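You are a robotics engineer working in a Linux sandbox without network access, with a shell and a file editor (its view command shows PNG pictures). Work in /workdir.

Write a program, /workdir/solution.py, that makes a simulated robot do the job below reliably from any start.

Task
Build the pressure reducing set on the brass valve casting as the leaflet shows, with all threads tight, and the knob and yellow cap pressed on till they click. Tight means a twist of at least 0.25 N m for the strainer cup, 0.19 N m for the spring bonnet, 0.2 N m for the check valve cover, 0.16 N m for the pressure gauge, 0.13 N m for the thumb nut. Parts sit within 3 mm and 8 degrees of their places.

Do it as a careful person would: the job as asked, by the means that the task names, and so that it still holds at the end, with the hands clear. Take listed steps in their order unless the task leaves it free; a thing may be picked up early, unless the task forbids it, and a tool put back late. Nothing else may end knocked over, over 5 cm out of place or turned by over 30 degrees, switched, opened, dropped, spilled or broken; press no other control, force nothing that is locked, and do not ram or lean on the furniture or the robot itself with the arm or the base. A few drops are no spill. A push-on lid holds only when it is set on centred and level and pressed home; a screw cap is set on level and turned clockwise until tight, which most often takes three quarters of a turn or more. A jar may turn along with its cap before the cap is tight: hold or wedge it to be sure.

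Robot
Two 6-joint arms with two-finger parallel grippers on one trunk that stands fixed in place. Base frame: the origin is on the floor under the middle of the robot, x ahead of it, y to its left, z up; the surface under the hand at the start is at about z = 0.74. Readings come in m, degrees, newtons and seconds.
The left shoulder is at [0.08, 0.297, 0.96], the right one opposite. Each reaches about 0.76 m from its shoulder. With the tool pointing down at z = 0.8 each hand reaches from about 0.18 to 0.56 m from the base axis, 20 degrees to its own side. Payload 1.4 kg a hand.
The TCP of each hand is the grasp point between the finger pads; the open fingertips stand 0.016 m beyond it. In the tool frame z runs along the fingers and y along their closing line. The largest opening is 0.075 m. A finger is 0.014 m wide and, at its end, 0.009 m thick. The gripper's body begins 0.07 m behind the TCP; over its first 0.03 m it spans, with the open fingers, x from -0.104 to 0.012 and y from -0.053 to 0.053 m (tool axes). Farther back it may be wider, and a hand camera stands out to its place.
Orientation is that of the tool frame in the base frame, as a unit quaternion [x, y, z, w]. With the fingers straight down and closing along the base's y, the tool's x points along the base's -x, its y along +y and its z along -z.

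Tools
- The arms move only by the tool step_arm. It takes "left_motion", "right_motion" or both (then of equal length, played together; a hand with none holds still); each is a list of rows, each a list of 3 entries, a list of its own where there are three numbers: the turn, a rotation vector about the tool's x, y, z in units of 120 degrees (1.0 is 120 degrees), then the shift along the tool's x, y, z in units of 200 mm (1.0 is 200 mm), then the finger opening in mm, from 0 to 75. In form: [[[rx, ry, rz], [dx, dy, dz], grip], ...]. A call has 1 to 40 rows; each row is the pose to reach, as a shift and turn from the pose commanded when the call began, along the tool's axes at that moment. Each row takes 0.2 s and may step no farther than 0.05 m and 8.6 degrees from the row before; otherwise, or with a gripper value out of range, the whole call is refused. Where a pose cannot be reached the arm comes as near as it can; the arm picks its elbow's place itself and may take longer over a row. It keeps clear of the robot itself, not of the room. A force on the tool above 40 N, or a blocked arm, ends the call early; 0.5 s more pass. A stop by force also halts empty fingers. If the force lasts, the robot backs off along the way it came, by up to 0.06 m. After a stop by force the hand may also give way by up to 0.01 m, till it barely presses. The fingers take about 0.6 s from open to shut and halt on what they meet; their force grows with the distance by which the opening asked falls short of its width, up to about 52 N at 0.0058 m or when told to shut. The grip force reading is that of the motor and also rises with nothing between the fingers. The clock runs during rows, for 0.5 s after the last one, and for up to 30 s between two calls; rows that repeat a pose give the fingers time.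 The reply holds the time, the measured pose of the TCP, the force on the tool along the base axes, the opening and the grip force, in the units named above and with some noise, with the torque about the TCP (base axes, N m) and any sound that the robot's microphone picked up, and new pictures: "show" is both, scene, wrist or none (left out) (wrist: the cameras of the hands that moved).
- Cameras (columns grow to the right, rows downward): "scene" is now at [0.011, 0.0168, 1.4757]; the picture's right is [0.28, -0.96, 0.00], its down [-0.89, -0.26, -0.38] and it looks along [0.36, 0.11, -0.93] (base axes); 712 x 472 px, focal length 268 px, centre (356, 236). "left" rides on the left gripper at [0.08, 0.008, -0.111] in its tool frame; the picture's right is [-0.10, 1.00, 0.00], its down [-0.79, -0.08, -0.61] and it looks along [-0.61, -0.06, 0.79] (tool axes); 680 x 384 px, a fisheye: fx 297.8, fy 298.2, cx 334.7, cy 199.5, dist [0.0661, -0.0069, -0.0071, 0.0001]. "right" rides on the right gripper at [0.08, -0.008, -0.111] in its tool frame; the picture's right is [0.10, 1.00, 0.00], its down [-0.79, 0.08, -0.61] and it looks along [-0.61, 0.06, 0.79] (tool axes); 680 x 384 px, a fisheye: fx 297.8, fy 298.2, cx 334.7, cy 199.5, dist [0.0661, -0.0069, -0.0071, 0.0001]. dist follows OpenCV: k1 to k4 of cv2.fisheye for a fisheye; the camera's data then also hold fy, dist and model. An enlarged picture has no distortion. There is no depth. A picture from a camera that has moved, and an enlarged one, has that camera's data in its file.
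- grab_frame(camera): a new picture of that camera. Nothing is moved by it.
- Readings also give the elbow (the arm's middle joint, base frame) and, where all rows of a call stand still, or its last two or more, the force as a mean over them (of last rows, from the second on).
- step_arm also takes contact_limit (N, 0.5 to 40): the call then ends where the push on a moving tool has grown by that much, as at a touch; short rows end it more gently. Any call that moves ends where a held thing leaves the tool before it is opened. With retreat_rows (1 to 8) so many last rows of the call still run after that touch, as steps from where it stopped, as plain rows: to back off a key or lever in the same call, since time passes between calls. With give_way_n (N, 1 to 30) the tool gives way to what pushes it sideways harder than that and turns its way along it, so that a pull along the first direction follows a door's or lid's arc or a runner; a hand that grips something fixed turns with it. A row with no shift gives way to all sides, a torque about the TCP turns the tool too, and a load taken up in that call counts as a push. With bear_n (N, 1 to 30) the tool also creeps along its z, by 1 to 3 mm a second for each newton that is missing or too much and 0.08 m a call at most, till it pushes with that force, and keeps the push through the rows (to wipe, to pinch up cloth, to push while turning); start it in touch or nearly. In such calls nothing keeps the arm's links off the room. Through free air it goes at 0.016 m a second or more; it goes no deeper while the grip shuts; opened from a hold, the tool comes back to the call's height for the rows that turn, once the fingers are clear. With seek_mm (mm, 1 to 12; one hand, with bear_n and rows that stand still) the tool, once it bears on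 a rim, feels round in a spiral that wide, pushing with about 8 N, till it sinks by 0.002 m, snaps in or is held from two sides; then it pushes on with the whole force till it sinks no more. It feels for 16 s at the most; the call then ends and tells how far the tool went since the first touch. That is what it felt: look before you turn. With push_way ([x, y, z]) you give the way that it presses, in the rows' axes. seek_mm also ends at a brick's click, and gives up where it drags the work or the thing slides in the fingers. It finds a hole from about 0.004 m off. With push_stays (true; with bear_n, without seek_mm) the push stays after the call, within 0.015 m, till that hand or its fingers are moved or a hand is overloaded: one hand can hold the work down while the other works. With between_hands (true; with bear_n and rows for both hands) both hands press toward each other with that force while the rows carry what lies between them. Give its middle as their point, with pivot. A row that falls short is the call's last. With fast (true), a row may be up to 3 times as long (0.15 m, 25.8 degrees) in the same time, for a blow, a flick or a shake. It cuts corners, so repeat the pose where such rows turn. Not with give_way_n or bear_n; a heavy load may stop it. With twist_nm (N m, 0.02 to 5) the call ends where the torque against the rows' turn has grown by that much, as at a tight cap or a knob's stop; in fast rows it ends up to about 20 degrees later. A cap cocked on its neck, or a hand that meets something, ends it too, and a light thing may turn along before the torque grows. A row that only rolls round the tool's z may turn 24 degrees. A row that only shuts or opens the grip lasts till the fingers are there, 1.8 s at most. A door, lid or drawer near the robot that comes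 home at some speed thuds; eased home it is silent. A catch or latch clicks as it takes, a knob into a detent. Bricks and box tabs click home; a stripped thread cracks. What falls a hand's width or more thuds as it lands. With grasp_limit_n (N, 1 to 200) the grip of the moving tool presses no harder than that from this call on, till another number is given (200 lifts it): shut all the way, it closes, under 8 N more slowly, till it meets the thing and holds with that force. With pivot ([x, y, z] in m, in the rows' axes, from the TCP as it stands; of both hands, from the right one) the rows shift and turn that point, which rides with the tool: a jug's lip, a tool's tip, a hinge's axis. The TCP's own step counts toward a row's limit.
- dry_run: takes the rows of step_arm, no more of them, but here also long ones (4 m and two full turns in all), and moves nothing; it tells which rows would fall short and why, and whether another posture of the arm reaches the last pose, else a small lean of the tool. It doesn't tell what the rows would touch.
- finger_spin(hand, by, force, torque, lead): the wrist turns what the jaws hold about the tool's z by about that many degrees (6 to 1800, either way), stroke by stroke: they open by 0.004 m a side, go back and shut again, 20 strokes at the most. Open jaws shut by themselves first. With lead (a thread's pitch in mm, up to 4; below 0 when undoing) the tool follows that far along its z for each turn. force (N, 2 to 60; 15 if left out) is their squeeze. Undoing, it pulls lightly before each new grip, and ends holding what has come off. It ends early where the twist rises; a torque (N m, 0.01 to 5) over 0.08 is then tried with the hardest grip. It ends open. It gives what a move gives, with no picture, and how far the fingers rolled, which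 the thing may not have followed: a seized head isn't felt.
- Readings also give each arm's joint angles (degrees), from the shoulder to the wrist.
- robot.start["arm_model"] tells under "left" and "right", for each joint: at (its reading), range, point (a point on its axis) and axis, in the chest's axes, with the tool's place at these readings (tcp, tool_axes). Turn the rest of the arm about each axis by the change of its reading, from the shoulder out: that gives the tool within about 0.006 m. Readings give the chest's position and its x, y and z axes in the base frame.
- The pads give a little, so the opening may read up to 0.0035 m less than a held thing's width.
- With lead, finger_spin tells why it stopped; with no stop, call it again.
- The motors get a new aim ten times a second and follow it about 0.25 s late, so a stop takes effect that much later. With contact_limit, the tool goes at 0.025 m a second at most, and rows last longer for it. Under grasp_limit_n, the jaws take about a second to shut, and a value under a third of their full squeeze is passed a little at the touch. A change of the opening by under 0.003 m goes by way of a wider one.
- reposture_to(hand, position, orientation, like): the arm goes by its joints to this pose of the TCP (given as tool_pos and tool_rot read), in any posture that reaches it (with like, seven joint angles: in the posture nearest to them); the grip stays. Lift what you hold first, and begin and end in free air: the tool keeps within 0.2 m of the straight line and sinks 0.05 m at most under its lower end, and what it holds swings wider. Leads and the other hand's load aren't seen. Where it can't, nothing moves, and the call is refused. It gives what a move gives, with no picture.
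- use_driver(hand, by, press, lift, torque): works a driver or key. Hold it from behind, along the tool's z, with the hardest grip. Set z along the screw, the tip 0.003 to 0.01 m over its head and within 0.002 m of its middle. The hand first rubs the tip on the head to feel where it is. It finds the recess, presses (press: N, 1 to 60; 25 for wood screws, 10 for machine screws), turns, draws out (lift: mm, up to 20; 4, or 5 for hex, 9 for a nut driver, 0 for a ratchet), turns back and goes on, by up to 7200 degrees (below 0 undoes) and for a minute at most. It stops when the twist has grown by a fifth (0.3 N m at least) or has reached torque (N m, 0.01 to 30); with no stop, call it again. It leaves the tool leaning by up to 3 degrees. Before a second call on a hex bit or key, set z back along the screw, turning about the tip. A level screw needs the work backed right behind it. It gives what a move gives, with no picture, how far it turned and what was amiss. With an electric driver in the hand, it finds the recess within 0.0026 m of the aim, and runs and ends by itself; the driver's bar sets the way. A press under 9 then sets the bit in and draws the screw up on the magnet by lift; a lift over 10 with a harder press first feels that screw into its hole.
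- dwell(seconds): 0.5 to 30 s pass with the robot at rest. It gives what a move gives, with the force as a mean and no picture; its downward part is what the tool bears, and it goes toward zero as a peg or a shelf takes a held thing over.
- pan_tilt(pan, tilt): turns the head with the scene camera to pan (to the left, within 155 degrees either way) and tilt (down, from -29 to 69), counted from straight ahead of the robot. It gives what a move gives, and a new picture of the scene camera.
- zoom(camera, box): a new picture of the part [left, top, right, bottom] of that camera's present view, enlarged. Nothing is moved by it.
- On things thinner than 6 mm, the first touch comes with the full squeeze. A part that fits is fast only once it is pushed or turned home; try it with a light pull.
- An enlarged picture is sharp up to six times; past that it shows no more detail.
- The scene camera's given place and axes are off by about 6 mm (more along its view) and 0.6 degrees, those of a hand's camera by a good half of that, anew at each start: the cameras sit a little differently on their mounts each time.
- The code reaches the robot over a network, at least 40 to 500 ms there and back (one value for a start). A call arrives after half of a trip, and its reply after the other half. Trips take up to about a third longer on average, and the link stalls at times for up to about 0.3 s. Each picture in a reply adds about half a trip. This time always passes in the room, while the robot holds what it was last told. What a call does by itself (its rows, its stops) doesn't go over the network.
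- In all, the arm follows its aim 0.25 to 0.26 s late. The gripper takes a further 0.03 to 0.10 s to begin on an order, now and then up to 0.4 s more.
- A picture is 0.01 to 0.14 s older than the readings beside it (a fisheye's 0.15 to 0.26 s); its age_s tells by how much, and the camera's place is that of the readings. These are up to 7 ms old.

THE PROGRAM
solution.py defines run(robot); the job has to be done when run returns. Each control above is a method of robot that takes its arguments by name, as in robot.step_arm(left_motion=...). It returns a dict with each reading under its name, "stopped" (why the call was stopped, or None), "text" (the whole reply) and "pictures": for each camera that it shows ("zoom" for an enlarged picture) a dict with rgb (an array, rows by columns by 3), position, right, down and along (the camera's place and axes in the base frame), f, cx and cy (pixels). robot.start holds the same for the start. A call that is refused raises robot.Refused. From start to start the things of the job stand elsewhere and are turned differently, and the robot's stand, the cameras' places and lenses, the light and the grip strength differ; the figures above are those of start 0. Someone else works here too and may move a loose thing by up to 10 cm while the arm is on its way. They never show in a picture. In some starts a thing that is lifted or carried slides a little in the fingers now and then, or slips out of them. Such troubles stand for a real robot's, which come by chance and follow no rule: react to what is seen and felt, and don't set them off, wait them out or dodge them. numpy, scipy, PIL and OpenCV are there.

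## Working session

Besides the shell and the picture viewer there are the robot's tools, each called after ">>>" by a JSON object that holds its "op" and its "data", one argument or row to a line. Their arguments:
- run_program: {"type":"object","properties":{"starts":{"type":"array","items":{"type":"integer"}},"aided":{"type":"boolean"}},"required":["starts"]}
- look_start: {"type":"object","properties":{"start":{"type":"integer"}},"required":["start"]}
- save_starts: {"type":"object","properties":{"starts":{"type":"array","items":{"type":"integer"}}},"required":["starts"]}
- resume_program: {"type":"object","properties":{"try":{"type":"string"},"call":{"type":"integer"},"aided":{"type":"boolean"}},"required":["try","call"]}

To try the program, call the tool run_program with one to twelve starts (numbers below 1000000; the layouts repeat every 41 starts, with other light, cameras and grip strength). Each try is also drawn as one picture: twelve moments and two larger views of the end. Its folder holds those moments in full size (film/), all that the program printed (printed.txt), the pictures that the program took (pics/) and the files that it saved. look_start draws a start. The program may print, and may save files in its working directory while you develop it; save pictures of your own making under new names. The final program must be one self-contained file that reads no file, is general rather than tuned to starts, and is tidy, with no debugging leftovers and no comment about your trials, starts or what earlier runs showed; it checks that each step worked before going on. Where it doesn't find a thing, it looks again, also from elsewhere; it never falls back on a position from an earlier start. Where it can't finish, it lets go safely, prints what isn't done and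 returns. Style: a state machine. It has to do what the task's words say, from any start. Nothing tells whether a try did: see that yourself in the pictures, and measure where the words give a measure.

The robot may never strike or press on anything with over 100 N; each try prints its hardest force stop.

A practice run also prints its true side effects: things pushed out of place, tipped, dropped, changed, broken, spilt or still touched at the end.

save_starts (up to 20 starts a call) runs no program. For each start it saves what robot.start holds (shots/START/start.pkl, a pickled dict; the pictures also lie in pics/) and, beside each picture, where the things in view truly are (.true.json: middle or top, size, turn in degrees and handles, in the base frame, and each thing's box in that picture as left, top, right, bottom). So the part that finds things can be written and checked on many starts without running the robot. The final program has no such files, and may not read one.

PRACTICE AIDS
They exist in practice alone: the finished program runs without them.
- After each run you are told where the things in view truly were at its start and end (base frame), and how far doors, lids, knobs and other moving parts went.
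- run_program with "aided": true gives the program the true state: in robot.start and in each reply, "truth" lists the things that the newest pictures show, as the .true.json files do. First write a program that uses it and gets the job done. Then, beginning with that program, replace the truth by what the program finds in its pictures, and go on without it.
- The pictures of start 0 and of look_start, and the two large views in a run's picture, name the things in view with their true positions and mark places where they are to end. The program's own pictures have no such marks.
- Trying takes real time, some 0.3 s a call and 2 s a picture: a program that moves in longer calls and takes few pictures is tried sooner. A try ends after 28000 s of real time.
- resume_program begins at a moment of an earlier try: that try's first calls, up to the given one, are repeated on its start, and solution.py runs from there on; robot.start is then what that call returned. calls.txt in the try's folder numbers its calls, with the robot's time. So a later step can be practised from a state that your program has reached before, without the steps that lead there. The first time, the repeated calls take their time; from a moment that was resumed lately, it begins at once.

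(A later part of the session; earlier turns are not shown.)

```bash
cd /workdir && wc -l src/* && cat src/j_scene.py
```

```text
   257 src/a_geom.py
   208 src/b_bench.py
   325 src/c_arm.py
   254 src/d_shapes.py
   151 src/e_kit.py
    44 src/f_hand.py
   283 src/g_plan.py
    87 src/h_rig.py
   361 src/i_find.py
   288 src/j_scene.py
   400 src/k_hands.py
   261 src/l_fit.py
   166 src/m_job.py
  3085 total


# ---------------------------------------------------------------- where things are

PLAN_STEP = 0.7 * MM
NEAR_BODY = 0.33
YAW_STEP = 5 * DEG


class Scene:
    """What is known of the things on the bench."""

    def __init__(self, rig):
        self.rig, self.board, grid = rig, rig.board, rig.mat.grid
        frame = self.board.centre, rot_z(self.board.yaw)
        self.sockets = {name: part.carried(*frame) for name, part in SOCKETS.items()}
        self.loose = dict(self.sockets)
        self.pegs = [peg.carried(*frame) for peg in PEGS]
        self.fitted, self.reserved, self.ruled_out, self.used = [], [], [], []
        self.casting = self.leaflet = None
        sideways = in_strips(self.board.to_local, grid)[..., 1]
        outside = in_strips(self.board.outside, grid)
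        self.floor = np.where((sideways < WORK_AREA[1]) | (sideways > WORK_AREA[2]), TABLE_Z + 0.09,
                              np.where(outside < 0, BOARD_Z, TABLE_Z)).astype(np.float32)
        self.floor[in_strips(BODY.distance, grid) < 0] = BODY.shape.corners[:, 2].max()
        on_mat = cv2.morphologyEx((rig.mat.weight > 0).astype(np.uint8), cv2.MORPH_CLOSE, np.ones((9, 9))) > 0
        self.flat = (outside < -3 * MM) | ((outside > 3 * MM) & on_mat & (in_strips(self.board.in_work_area, grid) > 0))

    def built(self, names=None):
        """The fitted parts, or those named, in their places on the casting."""
        return [KINDS[name].seated.carried(self.casting.p, self.casting.R) for name in self.fitted
                if names is None or name in names]

    def assembled(self):
        return Solid(assembly(*self.fitted), self.casting.p, self.casting.R)

    def solids(self, without=None):
        pegs = self.pegs
        if without in self.loose and KINDS[without].round:
            pegs = [peg for peg in pegs if norm((peg.middle - self.loose[without].p)[:2]) > 4 * MM]
        return [self.casting, *self.built(), *pegs, *[p for name, p in self.loose.items() if name != without]]

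    def terrain(self, without=None):
        return Terrain(self.floor, self.solids(without) + self.reserved)

    def missing(self):
        return [kind for name, kind in KINDS.items() if name not in self.loose and name not in self.fitted]

    def socketed(self, name, part, eye):
        """A part as it was seen; one that is upright at its own rest lies on that, not on the board."""
        if name not in self.sockets or part.axis[2] < 0.99:
            return part
        sight, socket = eye - part.middle, self.sockets[name]
        raised = Solid(part.shape, part.p + sight / sight[2] * (socket.p[2] - part.p[2]), part.R)
        return raised if norm(raised.middle - socket.middle) < 15 * MM else part

    # ---- looking with the head

    def survey(self, wide, tiles):
        """Finds everything anew: first what is still where it was; after a false sighting, only what is plain."""
        middle = self.board.centre[1]
        evidence = Evidence(plan_view(wide, tiles, np.array([0.19, middle - 0.65, 0]),
                                      np.array([0.80, middle + 0.34, 0]), TABLE_Z, PLAN_STEP), self.board)
        if not self.leaflet:
            self.add_leaflet(evidence.find_leaflet())
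        if self.leaflet:
            evidence.claim(self.leaflet)
        evidence.blank(in_strips(self.board.to_local, evidence.ground)[..., 0] > 0.33)
        fits = [evidence.follow(self.assembled(), 24)] if self.casting else []
        if not fits or fits[0].quality < 0.3:
            fits.append(evidence.find_casting(assembly(*self.fitted)))
        seen = max(fits, key=lambda seen: seen.score)
        if seen.quality < 0.15:
            raise Trouble("the casting was not found")
        near = [tile for tile in tiles if tile.shows(tile.project(seen.solid.skin(6 * MM)[0])).any()]
        found = refine(seen.solid, near, [0.003, 0.003, 0], [0, 0, 0.02], (3, 2, 1, 0.6))[0]
        self.casting = Solid(CASTING, found.p, found.R)
        evidence.claim(found)
        for name, part in list(self.loose.items()):
            seen = evidence.confirm(part)
            if seen.quality > 0.25 or seen.shown < 0.4:
                evidence.claim(part)
            else:
                del self.loose[name]
        for solid in self.pegs + self.ruled_out:
            evidence.claim(solid)
        self.add_found(evidence, 0.55 if self.ruled_out else 0.22)

    def add_found(self, evidence, least):
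        for name, seen in evidence.find(self.missing(), least).items():
            self.loose[name] = self.socketed(name, seen.solid, evidence.view.p)

    def add_leaflet(self, leaflet):
        if leaflet:
            self.leaflet, local = leaflet, in_strips(leaflet.local, self.rig.mat.grid)
            under = (local[..., 0] > -4 * MM) & (np.abs(local[..., 1]) < 0.218)
            self.floor[under] = TABLE_Z + np.clip(2.2 * local[under, 0] + 0.015, 0, 0.275)

    # ---- looking with a hand

    def evidence(self, arm, wide, view, point, span, known):
        """What a hand's pictures show round a point, less the robot and the known things."""
        evidence = Evidence(plan_view(wide, [view], point - span, point + span, point[2], PLAN_STEP), self.board)
        robot = [*fingers_at(*arm.pose, arm.width), Solid(PALM, *arm.pose), BODY]
        for solid in robot + [solid for solid in known if solid and norm(solid.middle - point) < solid.size + 2 * span]:
            evidence.claim(solid)
        return evidence

    def look_at(self, arm, kind):
        """Finds a loose part exactly, with the hand above where it is thought to be; None if it is not seen."""
        part, known = self.loose[kind.name], self.solids(kind.name)
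        wide = self.rig.hand_view(arm.hand)[0]
        view = self.rig.hand_zoom(arm.hand, part.middle, part.size + 12 * MM)
        edges = part.edges(view.p, 2 * MM)[0]
        before = [solid for solid in known if solid.hides(edges, view.p).mean() > 0.06]
        evidence = self.evidence(arm, wide, view, part.middle, 0.14, [self.leaflet, *before])
        seen = evidence.confirm(part, 6)
        on_peg = kind.name in SOCKETS and part.axis[2] > 0.99 and part.p[2] > BOARD_Z + 4 * MM
        if seen.quality < 0.25 or not on_peg:
            other = evidence.search(kind, evidence.view.project(seen.solid.middle), 8)
            seen = other if other.score > seen.score + 0.1 * abs(seen.score) else seen
        if seen.quality < 0.2 and seen.outline < 0.35:
            for solid in known:
                evidence.claim(solid)
            seen = evidence.find([kind], 0.35).get(kind.name, seen if seen.quality > 0.12 else None)
        if not seen or seen.shown < 0.35:
            return None
        level, fits = kind.round and abs(seen.solid.axis[2]) > 0.999, []
        for end, trust in evidence.either_end(kind, seen):
            solid, share = refine(self.socketed(kind.name, end.solid, view.p), [view], [0.003, 0.003, 0.0002],
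                                  0 if level else [0.02, 0.02, 0.05], (2, 1.5, 1, 0.6),
                                  fingers_at(*arm.pose, arm.width) + before)
            expected = not kind.round and solid.axis @ part.axis > 0.9
            fits.append((trust * (1 + 0.12 * expected) * end.score * share, solid))
        self.loose[kind.name] = max(fits, key=lambda fit: fit[0])[1]
        return self.loose[kind.name]

    def look_round(self, arm, point):
        """Looks for the missing parts near a point."""
        wide = self.rig.hand_view(arm.hand)[0]
        view = self.rig.hand_zoom(arm.hand, point, 0.1)
        self.add_found(self.evidence(arm, wide, view, point, 0.13, [self.leaflet, *self.solids()]), 0.4)

    def look_at_casting(self, arm, wide, point, others):
        """Finds the casting exactly, with the hand above a point of it; gives the picture."""
        view = self.rig.hand_zoom(arm.hand, point, 0.07)
        others = others + fingers_at(*arm.pose, arm.width)

        def fit(casting):
            built = [KINDS[name].seated.carried(casting.p, casting.R) for name in self.fitted]
            return refine(casting, [view], [0.003, 0.003, 0.0002], [0, 0, 0.02], (3, 2, 1, 0.6, 0.4), others + built)

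        casting, share = fit(self.casting)
        if share < 0.45:
            found = self.evidence(arm, wide, view, point, 0.2, others).follow(self.assembled(), 18).solid
            casting, share, was = *max(fit(Solid(CASTING, found.p, found.R)), (casting, share), key=lambda pair: pair[1]), 0
            while was + 0.03 < share < 0.55:
                starts = [casting.turned(point + casting.R[:, 0] * along, rot_z(turn * DEG))
                          for along in (-0.06, 0.06) for turn in (-2.5, 2.5)]
                casting, share, was = *max(*map(fit, starts), (casting, share), key=lambda pair: pair[1]), share
        if share < 0.22:
            raise Trouble("the casting is not where it was seen")
        self.casting = casting
        return view

    # ---- room on the bench

    def free_spots(self, terrain):
        """For each hand, the best places to put a part down: (cost, point)."""
        level, free = (cv2.distanceTransform(mask.astype(np.uint8), cv2.DIST_L2, 3)[::8, ::8].ravel() * MM
                       for mask in (self.flat, ~grow(terrain.things > 0, 3) & (self.floor < BOARD_Z + MM)))
        points = np.c_[self.rig.mat.grid[::8, ::8, :2].reshape(-1, 2), self.floor[::8, ::8].ravel()]
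        cost = (np.interp(level, [0.012, 0.025, 0.04], [30, 3, 0]) + np.interp(free, [0.025, 0.045, 0.08], [30, 3, 0])
                + np.interp(points[:, 0], [0.2, 0.3, 0.4], [6, 2, 0]))
        cost += sum(4.0 * (norm(points - point) < 0.035) for point in self.used)
        reach = {hand: norm((points - base_of(hand))[:, :2]) for hand in SIDE}
        cost += np.interp(reach["right"], [0.44, 0.48, 0.52], [0, 2, 12])
        spots = {}
        for hand in SIDE:
            total = cost + np.interp(reach[hand], [0.2, 0.26, 0.43, 0.48, 0.53], [30, 0, 0, 2, 30])
            spots[hand] = []
            while len(spots[hand]) < 8 and total.min() < 25:
                best = points[total.argmin()]
                spots[hand].append((total.min(), best))
                total = np.where(norm(points - best) < 0.035, np.inf, total)
        return spots

    def settled(self, kind, part, lie):
        """Where a part that is let go comes to rest, in this one of its lies."""
        tilt = kind.lies[lie][0]
        R = rot_between(part.axis, np.cos(tilt) * UP + np.sin(tilt) * heading(azimuth(part.axis))) @ part.R
        rested = Solid(kind.shape, part.middle - R @ part.local(part.middle), R)
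        rested.p[2] += self.floor[cells_of(rested.middle)] - rested.skin(1.5 * MM)[0][:, 2].min()
        return rested

    def in_the_way(self, shift, margin=0.012):
        """The loose parts on the mat that the casting would come near if it slid this far."""
        skins = {name: part.skin(4 * MM)[0] for name, part in self.loose.items()
                 if norm(part.middle - self.casting.middle) < 0.22 + norm(shift)}
        return [name for name, skin in skins.items() if skin[:, 2].min() < BOARD_Z - 4 * MM
                and self.casting.distance(skin - np.outer([0.3, 0.55, 0.8, 1.1], shift)[:, None]).min() < margin]

    def casting_shift(self):
        """How the casting is to slide so that the right hand works well at all its ports; None if it need not."""
        ports = self.casting.at(np.outer(list(PORTS.values()), [MM, 0, 0]))
        skin, bench = self.casting.skin(6 * MM)[0] + UP * MM, Terrain(self.floor, [])
        feet, lever = skin[skin[:, 2] < TABLE_Z + 2 * MM], KINDS["stop lever"]
        turns = [(self.casting.R @ rot_z(np.pi) @ hold.R.T, hold.p) for _, hold in fitting_holds(lever, [0])]

        def awkward(shift):
            reach = norm((ports + shift - base_of("right"))[:, :2])
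            stem = self.casting.at([lever.port, 0, lever.mouth]) + shift
            return (np.max(np.interp(reach, [0.2, 0.25, 0.46, 0.49, 0.6], [6, 0, 0, 2, 35])
                           + np.interp((ports + shift)[:, 0], [0.22, 0.31], [7, 0]))
                    + min(20, *[strain(self.rig.arms["right"], stem - R @ p, R) for R, p in turns]))

        best, least = None, awkward(np.zeros(3)) - 2
        for way, length in itertools.product(range(0, 360, 15), np.arange(0.025, 0.24, 0.01)):
            shift = heading(way * DEG) * length
            cost = awkward(shift) + length / 0.04
            if (cost < least and self.board.in_work_area(feet + shift).all()
                    and all(bench.overlap(skin + shift * share, margin) < 0
                            for share, margin in ((1, 6 * MM), (0.7, 3 * MM), (0.4, 1.5 * MM)))):
                cost += 1.5 * len(self.in_the_way(shift))
                best, least = (shift, cost) if cost < least else (best, least)
        return best


class Site:
    """A part's place on the casting, and the room that the right hand has there."""

    def __init__(self, scene, kind):
        self.scene, self.kind, self.arm = scene, kind, scene.rig.arms["right"]
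        stack = [name for name in scene.fitted if KINDS[name].port == kind.port and name != kind.name]
        self.top = max([kind.mouth] + [KINDS[name].seat + KINDS[name].height for name in stack])
        pieces = [piece for piece, local in zip(scene.casting.pieces(), CASTING.pieces)
                  if abs(local.middle[0] - kind.port) > 4 * MM or local.size > 0.1]
        self.around = Terrain(scene.floor, [*pieces, *scene.built([name for name in KINDS if KINDS[name].port != kind.port]),
                                            *[part for name, part in scene.loose.items() if name != kind.name]])

    def at(self, z):
        return self.scene.casting.at([self.kind.port, 0, z])

    def part(self, z):
        """The part in its place with its foot at this height; a lever points away from the other ports."""
        return Solid(self.kind.shape, self.at(z), self.scene.casting.R @ rot_z(np.pi))

    def turn_for(self, held, yaw):
        """The tool's turn that stands the held part upright, and a lever along the casting."""
        R = tool_turn(yaw)
        R = rot_between(R @ held.axis, UP) @ R
        if self.kind.round:
            return R
        return rot_z(azimuth(self.part(0).R[:, 0]) - azimuth(R @ held.R[:, 0])) @ R

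    def best_hold(self):
        holds, width = fitting_holds(self.kind), fitting_width(self.kind)
        return min(holds, key=lambda option: self.kind.round or option[0] + self.plan(option[1], width)[0])[1]

    def room(self, p, R, width):
        """The cost of the tool's poses, for want of reach or room."""
        room, cloud = strain(self.arm, p, R), gripper_cloud(round(width), round(width) + 8)
        for k in np.flatnonzero(np.isfinite(room)):
            reached = room[k] < 1 or self.arm.reaches(p[k], R[k], DEG)
            room[k] += self.around.crowding(placed(cloud, p[k], R[k])) if reached else np.inf
        if self.at(0)[0] < NEAR_BODY + 0.03 and np.isfinite(room).any():
            q = inverse("right", p, R) - self.arm.model.x[:6]
            order = np.flatnonzero(np.isfinite(room))
            order = order[np.argsort(q[order, 5])]
            room[order[np.repeat(grow(self.arm.blocked(q[order[::2]])[None], 3)[0], 2)[:len(order)]]] = np.inf
        return room

    def plan(self, held, width):
        """Gives the cost and yaw of the best stance, and how far the tool can turn from there, on and back."""
        kind, arm = self.kind, self.arm
        yaws = np.arange(-np.pi, np.pi, YAW_STEP) if kind.round else np.zeros(1)
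        R = np.array([self.turn_for(held, yaw) for yaw in yaws])
        p = self.at(kind.seat if kind.fix else kind.start) - R @ held.p
        room = self.room(p, R, width)
        cost = room + np.minimum(strain(arm, p + UP * (self.top - kind.start + 0.01), R), 8)
        cost += 3 * blocked_view(self.around, arm, p + UP * 0.03, R, self.at(kind.mouth + 4 * MM))
        free = room < max(4.5, room.min() + 2)
        back, on = (np.array([np.argmin(np.r_[free[(k + way * np.arange(1, 46)) % len(yaws)], False])
                              for k in range(len(yaws))]) for way in (1, -1))
        if kind.fix == "screw":
            cost += np.where(back + on < 5, np.inf, 40 / (back + on + 1) + 3 * np.exp(-on / 12))
        best = cost.argmin()
        return cost[best], yaws[best], -on[best] * YAW_STEP, back[best] * YAW_STEP
```

```bash
cd /workdir && cat src/k_hands.py
```

```text
# ---------------------------------------------------------------- taking and putting down

class Handling:
    """Carries parts about the bench; the part in a hand is kept in that hand's tool frame."""

    def __init__(self, rig, scene):
        self.rig, self.scene, self.right = rig, scene, rig.arms["right"]
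        self.arm = self.kind = self.held = self.taken = None
        self.width, self.lie, self.spurned = 0.0, 0, []

    # ---- moving

    def carried(self):
        return self.held.carried(*self.arm.pose)

    def holds(self, arm):
        return self.held is not None and arm is self.arm

    def bulk(self, arm):
        cloud = gripper_cloud(0, int(max(arm.width, arm.grip) / 5 + 1) * 5)[::3]
        return np.r_[cloud, self.held.skin(4 * MM)[0]] if self.holds(arm) else cloud

    def travel(self, arm, p, R, grip=None):
        """Rises, crosses above everything in the way, and comes down to a pose."""
        terrain, cloud, (start_p, start_R) = self.scene.terrain(), self.bulk(arm), arm.pose
        raised = min(start_p[2], p[2])

        def over(point, turn, z):
            return arm.solve_near(above(point, turn, max(z - point[2], 0)), turn)

        for _ in range(8):
            level = raised
            first, last = over(start_p, start_R, level), over(p, R, level)
            crossing = np.linspace(first, last, int(np.abs(last - first).max() / (6 * DEG)) + 2)
            points, turns = map(np.array, zip(*[arm.model.pose(q, arm.play) for q in crossing]))
            need = terrain.overlap(placed(cloud, points, turns), 16 * MM)
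            if need.max() < 0:
                break
            raised = np.max((np.maximum(points[:, 2], level) + need)[need >= 0]) + 4 * MM
        path = [over(start_p, start_R, z) for z in np.arange(start_p[2], level, 0.025)[1:]]
        path += [first, last] if level > start_p[2] else [last]
        self.follow(arm, path, fast=not self.holds(arm), grip=grip)
        if level > p[2]:
            self.follow(arm, [over(p, R, z) for z in np.linspace(level, p[2], int((level - p[2]) / 0.03) + 2)[1:]])

    def follow(self, arm, path, **options):
        """Follows a path through free air."""
        reply = arm.play_path(path, **options)
        if "left the tool" in (reply["stopped"] or ""):
            arm.rest()
            self.check_hold(arm)
            reply = arm.play_path(path[np.argmin(norm(np.array(path) - arm.q)):], **options)
        self.check_hold(arm)
        if reply["stopped"]:
            raise Trouble(f"the {arm.hand} arm was stopped: {reply['stopped']}")
        if np.abs(arm.q - path[-1]).max() > 9 * DEG:
            raise Trouble(f"the {arm.hand} arm fell short")

    def lost(self):
        return self.held is not None and self.arm.width < 4

    def check_hold(self, arm):
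        if arm is self.arm and self.lost():
            self.held = None
            raise Trouble(f"the {self.kind.name} slipped out of the fingers")

    def shift(self, arm, p, R, step=0.02):
        self.follow(arm, arm.line(p, R, step))

    def rise(self, arm, by):
        p, R = arm.pose
        self.follow(arm, [arm.solve_near(above(p, R, z), R) for z in np.linspace(0, by, int(by / 0.012) + 3)[1:]])

    def retire(self, hand):
        arm = self.rig.arms[hand]
        if norm(arm.pose[0] - HOME[hand]) > 0.03:
            self.travel(arm, HOME[hand], tool_turn(0))

    def make_way(self, hand, point):
        """Sends the other arm home if it is near where this hand is going."""
        other = "left" if hand == "right" else "right"
        there = self.rig.arms[other].pose[0]
        if norm((there - point)[:2]) < 0.36 or there[1] * SIDE[other] < 0.15:
            self.retire(other)

    def go_to(self, stance, height, grip=None):
        """Travels to above a stance; it stays spurned if that fails."""
        self.make_way(stance.arm.hand, stance.p)
        self.spurned.append(stance)
        self.travel(stance.arm, above(stance.p, stance.R, height), stance.R, grip)
        self.spurned.pop()

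    def reachable(self, stances):
        """Those of the stances that the arm reaches, clear of the robot's own body, and that have not failed."""
        shunned = [(stance, 0.03, 14 * DEG) for stance in self.spurned]
        for stance in stances:
            arm, p, R = stance.arm, stance.p, stance.R
            if any(other.arm is arm and norm(p - other.p) < shift and norm(rotvec(R @ other.R.T)) < turn
                   for other, shift, turn in shunned):
                continue
            near = p[0] < NEAR_BODY
            try:
                postures = [arm.solve_near(above(p, R, z) - AHEAD * 3 * MM, R)
                            for z in (np.linspace(0.13, 0, 11) if near else [0.07])]
                postures += [arm.solve(above(p, R, z), R) for z in (0.01, 0)]
            except Trouble:
                continue
            if near:
                self.make_way(arm.hand, p)
            if near and arm.blocked(postures).any():
                shunned.append((stance, 0.012, 5 * DEG))
            else:
                yield stance

    # ---- looking

    def survey(self):
        """Looks over the bench with the head, and with the hands for any part that the head does not see."""
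        for hand in SIDE:
            self.retire(hand)
        self.scene.survey(*self.rig.head_views())

    def search(self):
        """Looks for the missing parts with the hands' cameras, first where the robot hides the bench."""
        board = self.scene.board
        for x, y in itertools.product(np.arange(-0.15, 0.31, 0.15), np.arange(0.25, -0.6, -0.16)):
            if not self.scene.missing():
                break
            self.scene.ruled_out.clear()
            point = at_height(board.to_world([x, y, 0]), BOARD_Z)
            hand = "left" if point[1] > 0 else "right"
            arm, R = self.rig.arms[hand], tool_turn(90 * DEG * SIDE[hand] * np.sign(abs(point[1]) - 0.3))
            self.make_way(hand, point)
            self.travel(arm, np.array([np.clip(point[0], 0.3, 0.45), point[1], 0.93]), R, grip=OPEN)
            self.scene.look_round(arm, point)

    def look_from_aside(self, kind, liked):
        """Looks for a part from farther off, with nothing in the line of sight; rather with the liked arm."""
        target, terrain = self.scene.loose[kind.name].middle + UP * 5 * MM, self.scene.terrain(kind.name)
        options = []

        def crowding(arm, p, R):
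            yield terrain.crowding(placed(gripper_cloud(0, 75), p - UP * 0.02, R)), Stance(arm, p, R, 0, OPEN)

        for arm, pitch, distance in itertools.product(self.rig.arms.values(), (0, 20, -20, -35), (0.12, 0.17)):
            R = np.array([tool_turn(yaw * DEG, pitch * DEG) for yaw in range(0, 360, 15)])
            p = target - R[:, :, 2] * distance
            costs = strain(arm, p, R) + abs(pitch) / 20 + 20 * distance + 3 * (arm is not liked)
            costs += 12 * blocked_view(terrain, arm, p, R, target)
            options += [(cost, partial(crowding, arm, *pose)) for cost, *pose in zip(costs, p, R)]
        stance = next(self.reachable(best_first(options)), None)
        if stance:
            self.go_to(stance, 0, grip=OPEN)
        found = stance and self.scene.look_at(stance.arm, kind)
        if not found:
            self.scene.ruled_out.append(self.scene.loose.pop(kind.name))
            raise Trouble(f"the {kind.name} is not where it was seen")
        return found

    def look_at_held(self):
        """Finds how the part lies in the fingers; tells how well the picture bears that out."""
        arm, (p, R) = self.arm, self.arm.pose
        taken, fingers, fits = self.taken.carried(p, R), fingers_at(p, R, arm.width), []
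        view = self.rig.hand_zoom(arm.hand, taken.middle, taken.size + 10 * MM)
        for slide, tilt in ((0, 0), (3, 0), (0, 8), (0, -8), (6, 0), (3, 16), (3, -16), (10, 0)):
            guess = self.taken.carried(p + R[:, 2] * slide * MM, R @ rot([0, tilt * DEG, 0]))
            fits.append(refine(guess, [view], np.array([2, 0.3, 1.5]) * MM, [0.01, 0.06, 0.01],
                               (3, 2, 1, 0.6, 0.4), fingers, R))
            if fits[-1][1] > max(0.45, 0.8 * self.kind.plain):
                break
        part, share = max(fits, key=lambda fit: fit[1] + 0.05 * (fit is fits[0]))
        sight, sunk = part.middle - view.p, (part.middle - taken.middle) @ R[:, 2]
        drift = sight / (sight @ R[:, 2]) * np.clip(sunk, -2 * MM, 1.5 * MM)
        self.held = Solid(part.shape, part.p - drift, part.R).relative(p, R)
        return share

    # ---- planning

    def final_grasp(self, kind):
        """A grasp by which the right hand can fit the part, if there is one as it stands."""
        part = self.scene.loose[kind.name]
        if part.axis[2] < np.cos(6 * DEG):
            return None
        search = GraspSearch(kind, part, self.scene.terrain(kind.name))
        return next(self.reachable(search.for_fitting(self.right, Site(self.scene, kind).best_hold())), None)

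    def plan_transfer(self, kind, terrain):
        """A grasp that leaves the part better to take: more upright, freer or nearer.

        Gives the grasp and the lie in which the part is then to rest, or None.
        """
        part = self.scene.loose[kind.name]
        search, spots = GraspSearch(kind, part, terrain), self.scene.free_spots(terrain)
        for lie in range(np.argmin([abs(tilt - angle_between(part.axis, UP)) for tilt, _ in kind.lies]) + 1):
            grasps, hopeless = search.for_turning(self.rig.arms.values(), lie), set()
            for grasp in self.reachable(g for g in grasps if (g.arm, g.lean) not in hopeless):
                held = part.relative(grasp.p, grasp.R)
                if next(best_first(places(kind, grasp.arm, held, grasp.width, lie, terrain, spots)), None):
                    return grasp, lie
                hopeless.add((grasp.arm, grasp.lean))
        return None

    def best_place(self):
        """Where to put down the part in the hand, so that it is good to take from there."""
        kind, terrain, hold = self.kind, self.scene.terrain(), Site(self.scene, self.kind).best_hold()

        def afterwards(p, R):
            return 0 if kind.round else np.minimum(strain(self.right, p - R @ hold.R.T @ hold.p, R @ hold.R.T), 10)

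        def next_cost(place):
            part = self.scene.settled(kind, self.held.carried(place.p, place.R), self.lie)
            search, arms = GraspSearch(kind, part, terrain), self.rig.arms.values()
            ways = [search.for_turning(arms, lie) for lie in range(self.lie)] or [search.for_fitting(self.right, hold)]
            return min([30] + [grasp.cost for way in ways for grasp in itertools.islice(way, 1)])

        options = best_first(places(kind, self.arm, self.held, self.width, self.lie, terrain,
                                    self.scene.free_spots(terrain), afterwards))
        rated = []
        for place in itertools.islice(options, 60):
            if len(rated) > 8 and place.cost + (8 if self.lie else 1) > min(rated, key=lambda pair: pair[0])[0]:
                break
            rated.append((place.cost + next_cost(place), place))
        return next(self.reachable(itertools.chain(best_first(rated, 99), options)), None)

    # ---- doing

    def pick(self, kind, grasp):
        """Takes a part; gives False where it lies so otherwise than thought that a new plan is needed."""
        arm, part = grasp.arm, self.scene.loose[kind.name]
        height = self.clearance(part, grasp.p) + 22 * MM
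        self.go_to(grasp, height, grasp.opening)
        found = self.scene.look_at(arm, kind)
        if not found:
            found = self.look_from_aside(kind, arm)
            self.go_to(grasp, height, grasp.opening)
            self.rig.hand_view(arm.hand)
        if kind.round:
            found = Solid(found.shape, found.p, rot_between(part.axis, found.axis) @ part.R)
        if norm(found.middle - part.middle) > 7 * MM or norm(rotvec(found.R @ part.R.T)) > 12 * DEG:
            return False
        p, R = found.at(part.local(grasp.p)), found.R @ part.R.T @ grasp.R
        self.spurned.append(grasp)
        self.close_on(kind, found, Stance(arm, p, R, grasp.width, grasp.opening))
        self.spurned.pop()
        del self.scene.loose[kind.name]
        self.follow(arm, [arm.solve_near(above(p, R, z), R) for z in (0.008, 0.018, 0.03)])
        return True

    @staticmethod
    def clearance(part, p):
        """How far the hand must rise from a point for its fingertips to clear a part."""
        return max(part.skin(3 * MM)[0][:, 2].max() + FINGERTIP - p[2], 0)

    def close_on(self, kind, part, grasp):
        """Comes down from just above a part and grips it; a thin one a little deeper."""
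        arm, R, height = grasp.arm, grasp.R, self.clearance(part, grasp.p)
        p = grasp.p - UP * 1.5 * MM * (kind.height < 5 * MM)
        arm.creep(arm.solve_near(above(p, R, height + 6 * MM), R))
        if height > 8 * MM:
            self.shift(arm, above(p, R, 6 * MM), R, 0.012)
        arm.approach(above(p, R, 2.5 * MM), R, (1, 1, 2.5))
        arm.approach(p, R, (2, 2, 1.5))
        if norm(arm.pose[0] - p) > 5 * MM:
            raise Trouble(f"the fingers did not get down to the {kind.name}")
        arm.relax()
        arm.stay(grip=0)
        if not -4.5 < arm.width - grasp.width < 3:
            arm.stay(grip=max(grasp.opening, arm.width + 6))
            raise Trouble(f"the fingers did not close on the {kind.name} as they should")
        self.arm, self.kind, self.width, self.lie = arm, kind, grasp.width, 0
        held = part.relative(*arm.pose)
        held.p[1] -= held.at(part.local(p))[1]
        if abs(held.axis[1]) < 0.7:
            held = held.turned(held.middle, rot_between(held.axis, unit(held.axis * [1, 0, 1])))
        self.held = self.taken = held

    def pivoted(self):
        """Whether a part held aslant is seen to have turned in the fingers."""
        was = self.held
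        if abs(was.axis[0]) > 0.17 and self.look_at_held() > 0.4 and angle_between(was.axis, self.held.axis) > 6 * DEG:
            return True
        self.held = was
        return False

    def put_down(self):
        arm, kind = self.arm, self.kind
        for again in (False, True):
            place = self.best_place()
            if not place:
                raise Trouble(f"no place was found for the {kind.name}")
            self.go_to(place, 0.025)
            self.rig.hand_view(arm.hand)
            if again or not self.pivoted():
                break
        self.shift(arm, place.p + UP * 5 * MM, place.R)
        arm.move(place.p - UP * 5 * MM, place.R, step=0.004, contact_limit=5)
        self.check_hold(arm)
        part = self.carried()
        self.scene.loose[kind.name] = self.scene.settled(kind, part, self.lie)
        self.scene.used.append(self.scene.loose[kind.name].middle)
        self.release(place.opening, part.skin(3 * MM)[0][:, 2].max())

    def release(self, opening, top):
        """Opens the fingers, but not so far that they wedge, and lifts them clear of a height."""
        self.arm.stay(2, grip=opening)
        if self.arm.width < opening - 2.5:
            self.arm.stay(grip=max(self.arm.width - 2, self.width + 1))
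        self.held = None
        self.rise(self.arm, max(top + FINGERTIP - self.arm.pose[0][2], 0) + 0.02)

    def hemming(self, kind):
        """The loose parts that stand where the gripper would take this one if it lay alone."""
        scene = self.scene
        others = {name: part for name, part in scene.loose.items() if name != kind.name}
        plan = self.plan_transfer(kind, Terrain(scene.floor, [scene.casting, *scene.built()]))
        if plan:
            cloud = placed(gripper_cloud(plan[0].width, plan[0].opening), plan[0].p, plan[0].R)
            for name in sorted(others, key=lambda name: others[name].distance(cloud).min()):
                if Terrain(np.float32(0), [others[name]]).overlap(cloud, 6 * MM) > 0:
                    yield KINDS[name]

    def transfer(self, kind):
        """Moves a part to a better place; where others hem it in, moves one of them instead."""
        for moved in itertools.chain([kind], self.hemming(kind)):
            plan = self.plan_transfer(moved, self.scene.terrain(moved.name))
            if plan:
                if self.pick(moved, plan[0]):
                    self.lie = plan[1]
                    self.put_down()
                return
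        self.spurned.clear()
        if self.scene.casting.distance(self.look_from_aside(kind, self.right).skin(3 * MM)[0]).min() < 15 * MM:
            self.push_casting(self.scene.loose[kind.name])
        raise Trouble(f"no way was found to take the {kind.name} as it lay")

    # ---- moving the casting

    def drag(self, arm, R, shift):
        """Moves the tool level by so much against the casting's friction."""
        start, pull = arm.pose[0], np.zeros(3)
        for _ in range(32):
            gap = (start + shift - arm.pose[0]) * [1, 1, 0]
            if gap @ unit(shift) < 3 * MM or norm(pull) > norm(shift) + 0.05:
                break
            pull += unit(gap) * min(0.7 * norm(gap), 0.012)
            if arm.play_path([arm.solve_near(start + pull, R)])["stopped"]:
                break
        arm.relax()
        self.scene.casting = Solid(CASTING, self.scene.casting.p + (arm.pose[0] - start) * [1, 1, 0], self.scene.casting.R)

    def slide_casting(self, shift):
        """Takes the bare casting by one of its bosses and slides it over the mat."""
        arm, scene, casting, terrain, options = self.right, self.scene, self.scene.casting, self.scene.terrain(), []

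        def crowding(p, R, width):
            cloud = placed(gripper_cloud(width + 14, width + 14), p, R)
            yield terrain.crowding(cloud), Stance(arm, p, R, width, width + 14)

        for (name, width), lean in itertools.product(BOSSES.items(), (0, 20, -20, -35)):
            R = casting.R @ np.array([tool_turn(yaw * DEG, lean * DEG) for yaw in range(0, 360, 10)])
            p = casting.at([PORTS[name] * MM, 0, 38 * MM]) - R[:, :, 2] * FINGERTIP
            costs = strain(arm, p, R) + strain(arm, p + shift, R) + 12 * np.abs(R[:, :, 1] @ casting.R[:, 0])
            costs += abs(lean) / 10 + abs(PORTS[name]) * (0.02 + 0.08 * abs(unit(shift) @ casting.R[:, 1]))
            options += [(cost, partial(crowding, *pose, width)) for cost, *pose in zip(costs, p, R)]
        grasp = next(self.reachable(best_first(options)), None)
        if not grasp:
            raise Trouble("no way was found to take the casting")
        self.go_to(grasp, 0.055, grasp.opening)
        scene.look_at_casting(arm, self.rig.hand_view("right")[0], grasp.p, [])
        self.shift(arm, scene.casting.at(casting.local(grasp.p)), grasp.R, 0.012)
        arm.stay(grip=0)
        self.drag(arm, grasp.R, shift)
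        arm.stay(2, grip=grasp.opening + 6)
        self.rise(arm, 0.06)

    def push_casting(self, part):
        """Pushes the casting away from a part that lies against it, with the shut fingers."""
        casting, terrain, options = self.scene.casting, self.scene.terrain(), []
        along, side, _ = casting.local(part.middle)
        way = -np.sign(side) * casting.R[:, 1]

        def crowding(arm, p, R):
            cloud = placed(gripper_cloud(0, 0), p + np.outer([-0.005, 0.005], way), R).reshape(-1, 3)
            yield terrain.crowding(cloud), Stance(arm, p, R, 0, 0)

        for arm, station, pitch in itertools.product(self.rig.arms.values(), np.arange(-0.15, 0.151, 0.01), (0, 20, -20)):
            R = np.array([tool_turn(yaw * DEG, pitch * DEG) for yaw in range(0, 360, 15)])
            p = casting.at([station, np.sign(side) * 0.036, 0.014]) - R[:, :, 2] * FINGERTIP
            costs = strain(arm, p, R) + strain(arm, p + 0.06 * way, R) + abs(station - along) / 0.01 + abs(pitch) / 20
            options += [(cost, partial(crowding, arm, *pose)) for cost, *pose in zip(costs, p, R)]
        stance = next(self.reachable(best_first(options, 20)), None)
        if stance:
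            self.go_to(stance, 0.09, grip=0)
            self.rig.hand_view(stance.arm.hand)
            self.shift(stance.arm, stance.p, stance.R, 0.012)
            self.drag(stance.arm, stance.R, 0.04 * way)
            self.shift(stance.arm, stance.arm.pose[0] - 8 * MM * way, stance.R)
            self.rise(stance.arm, 0.1)
```

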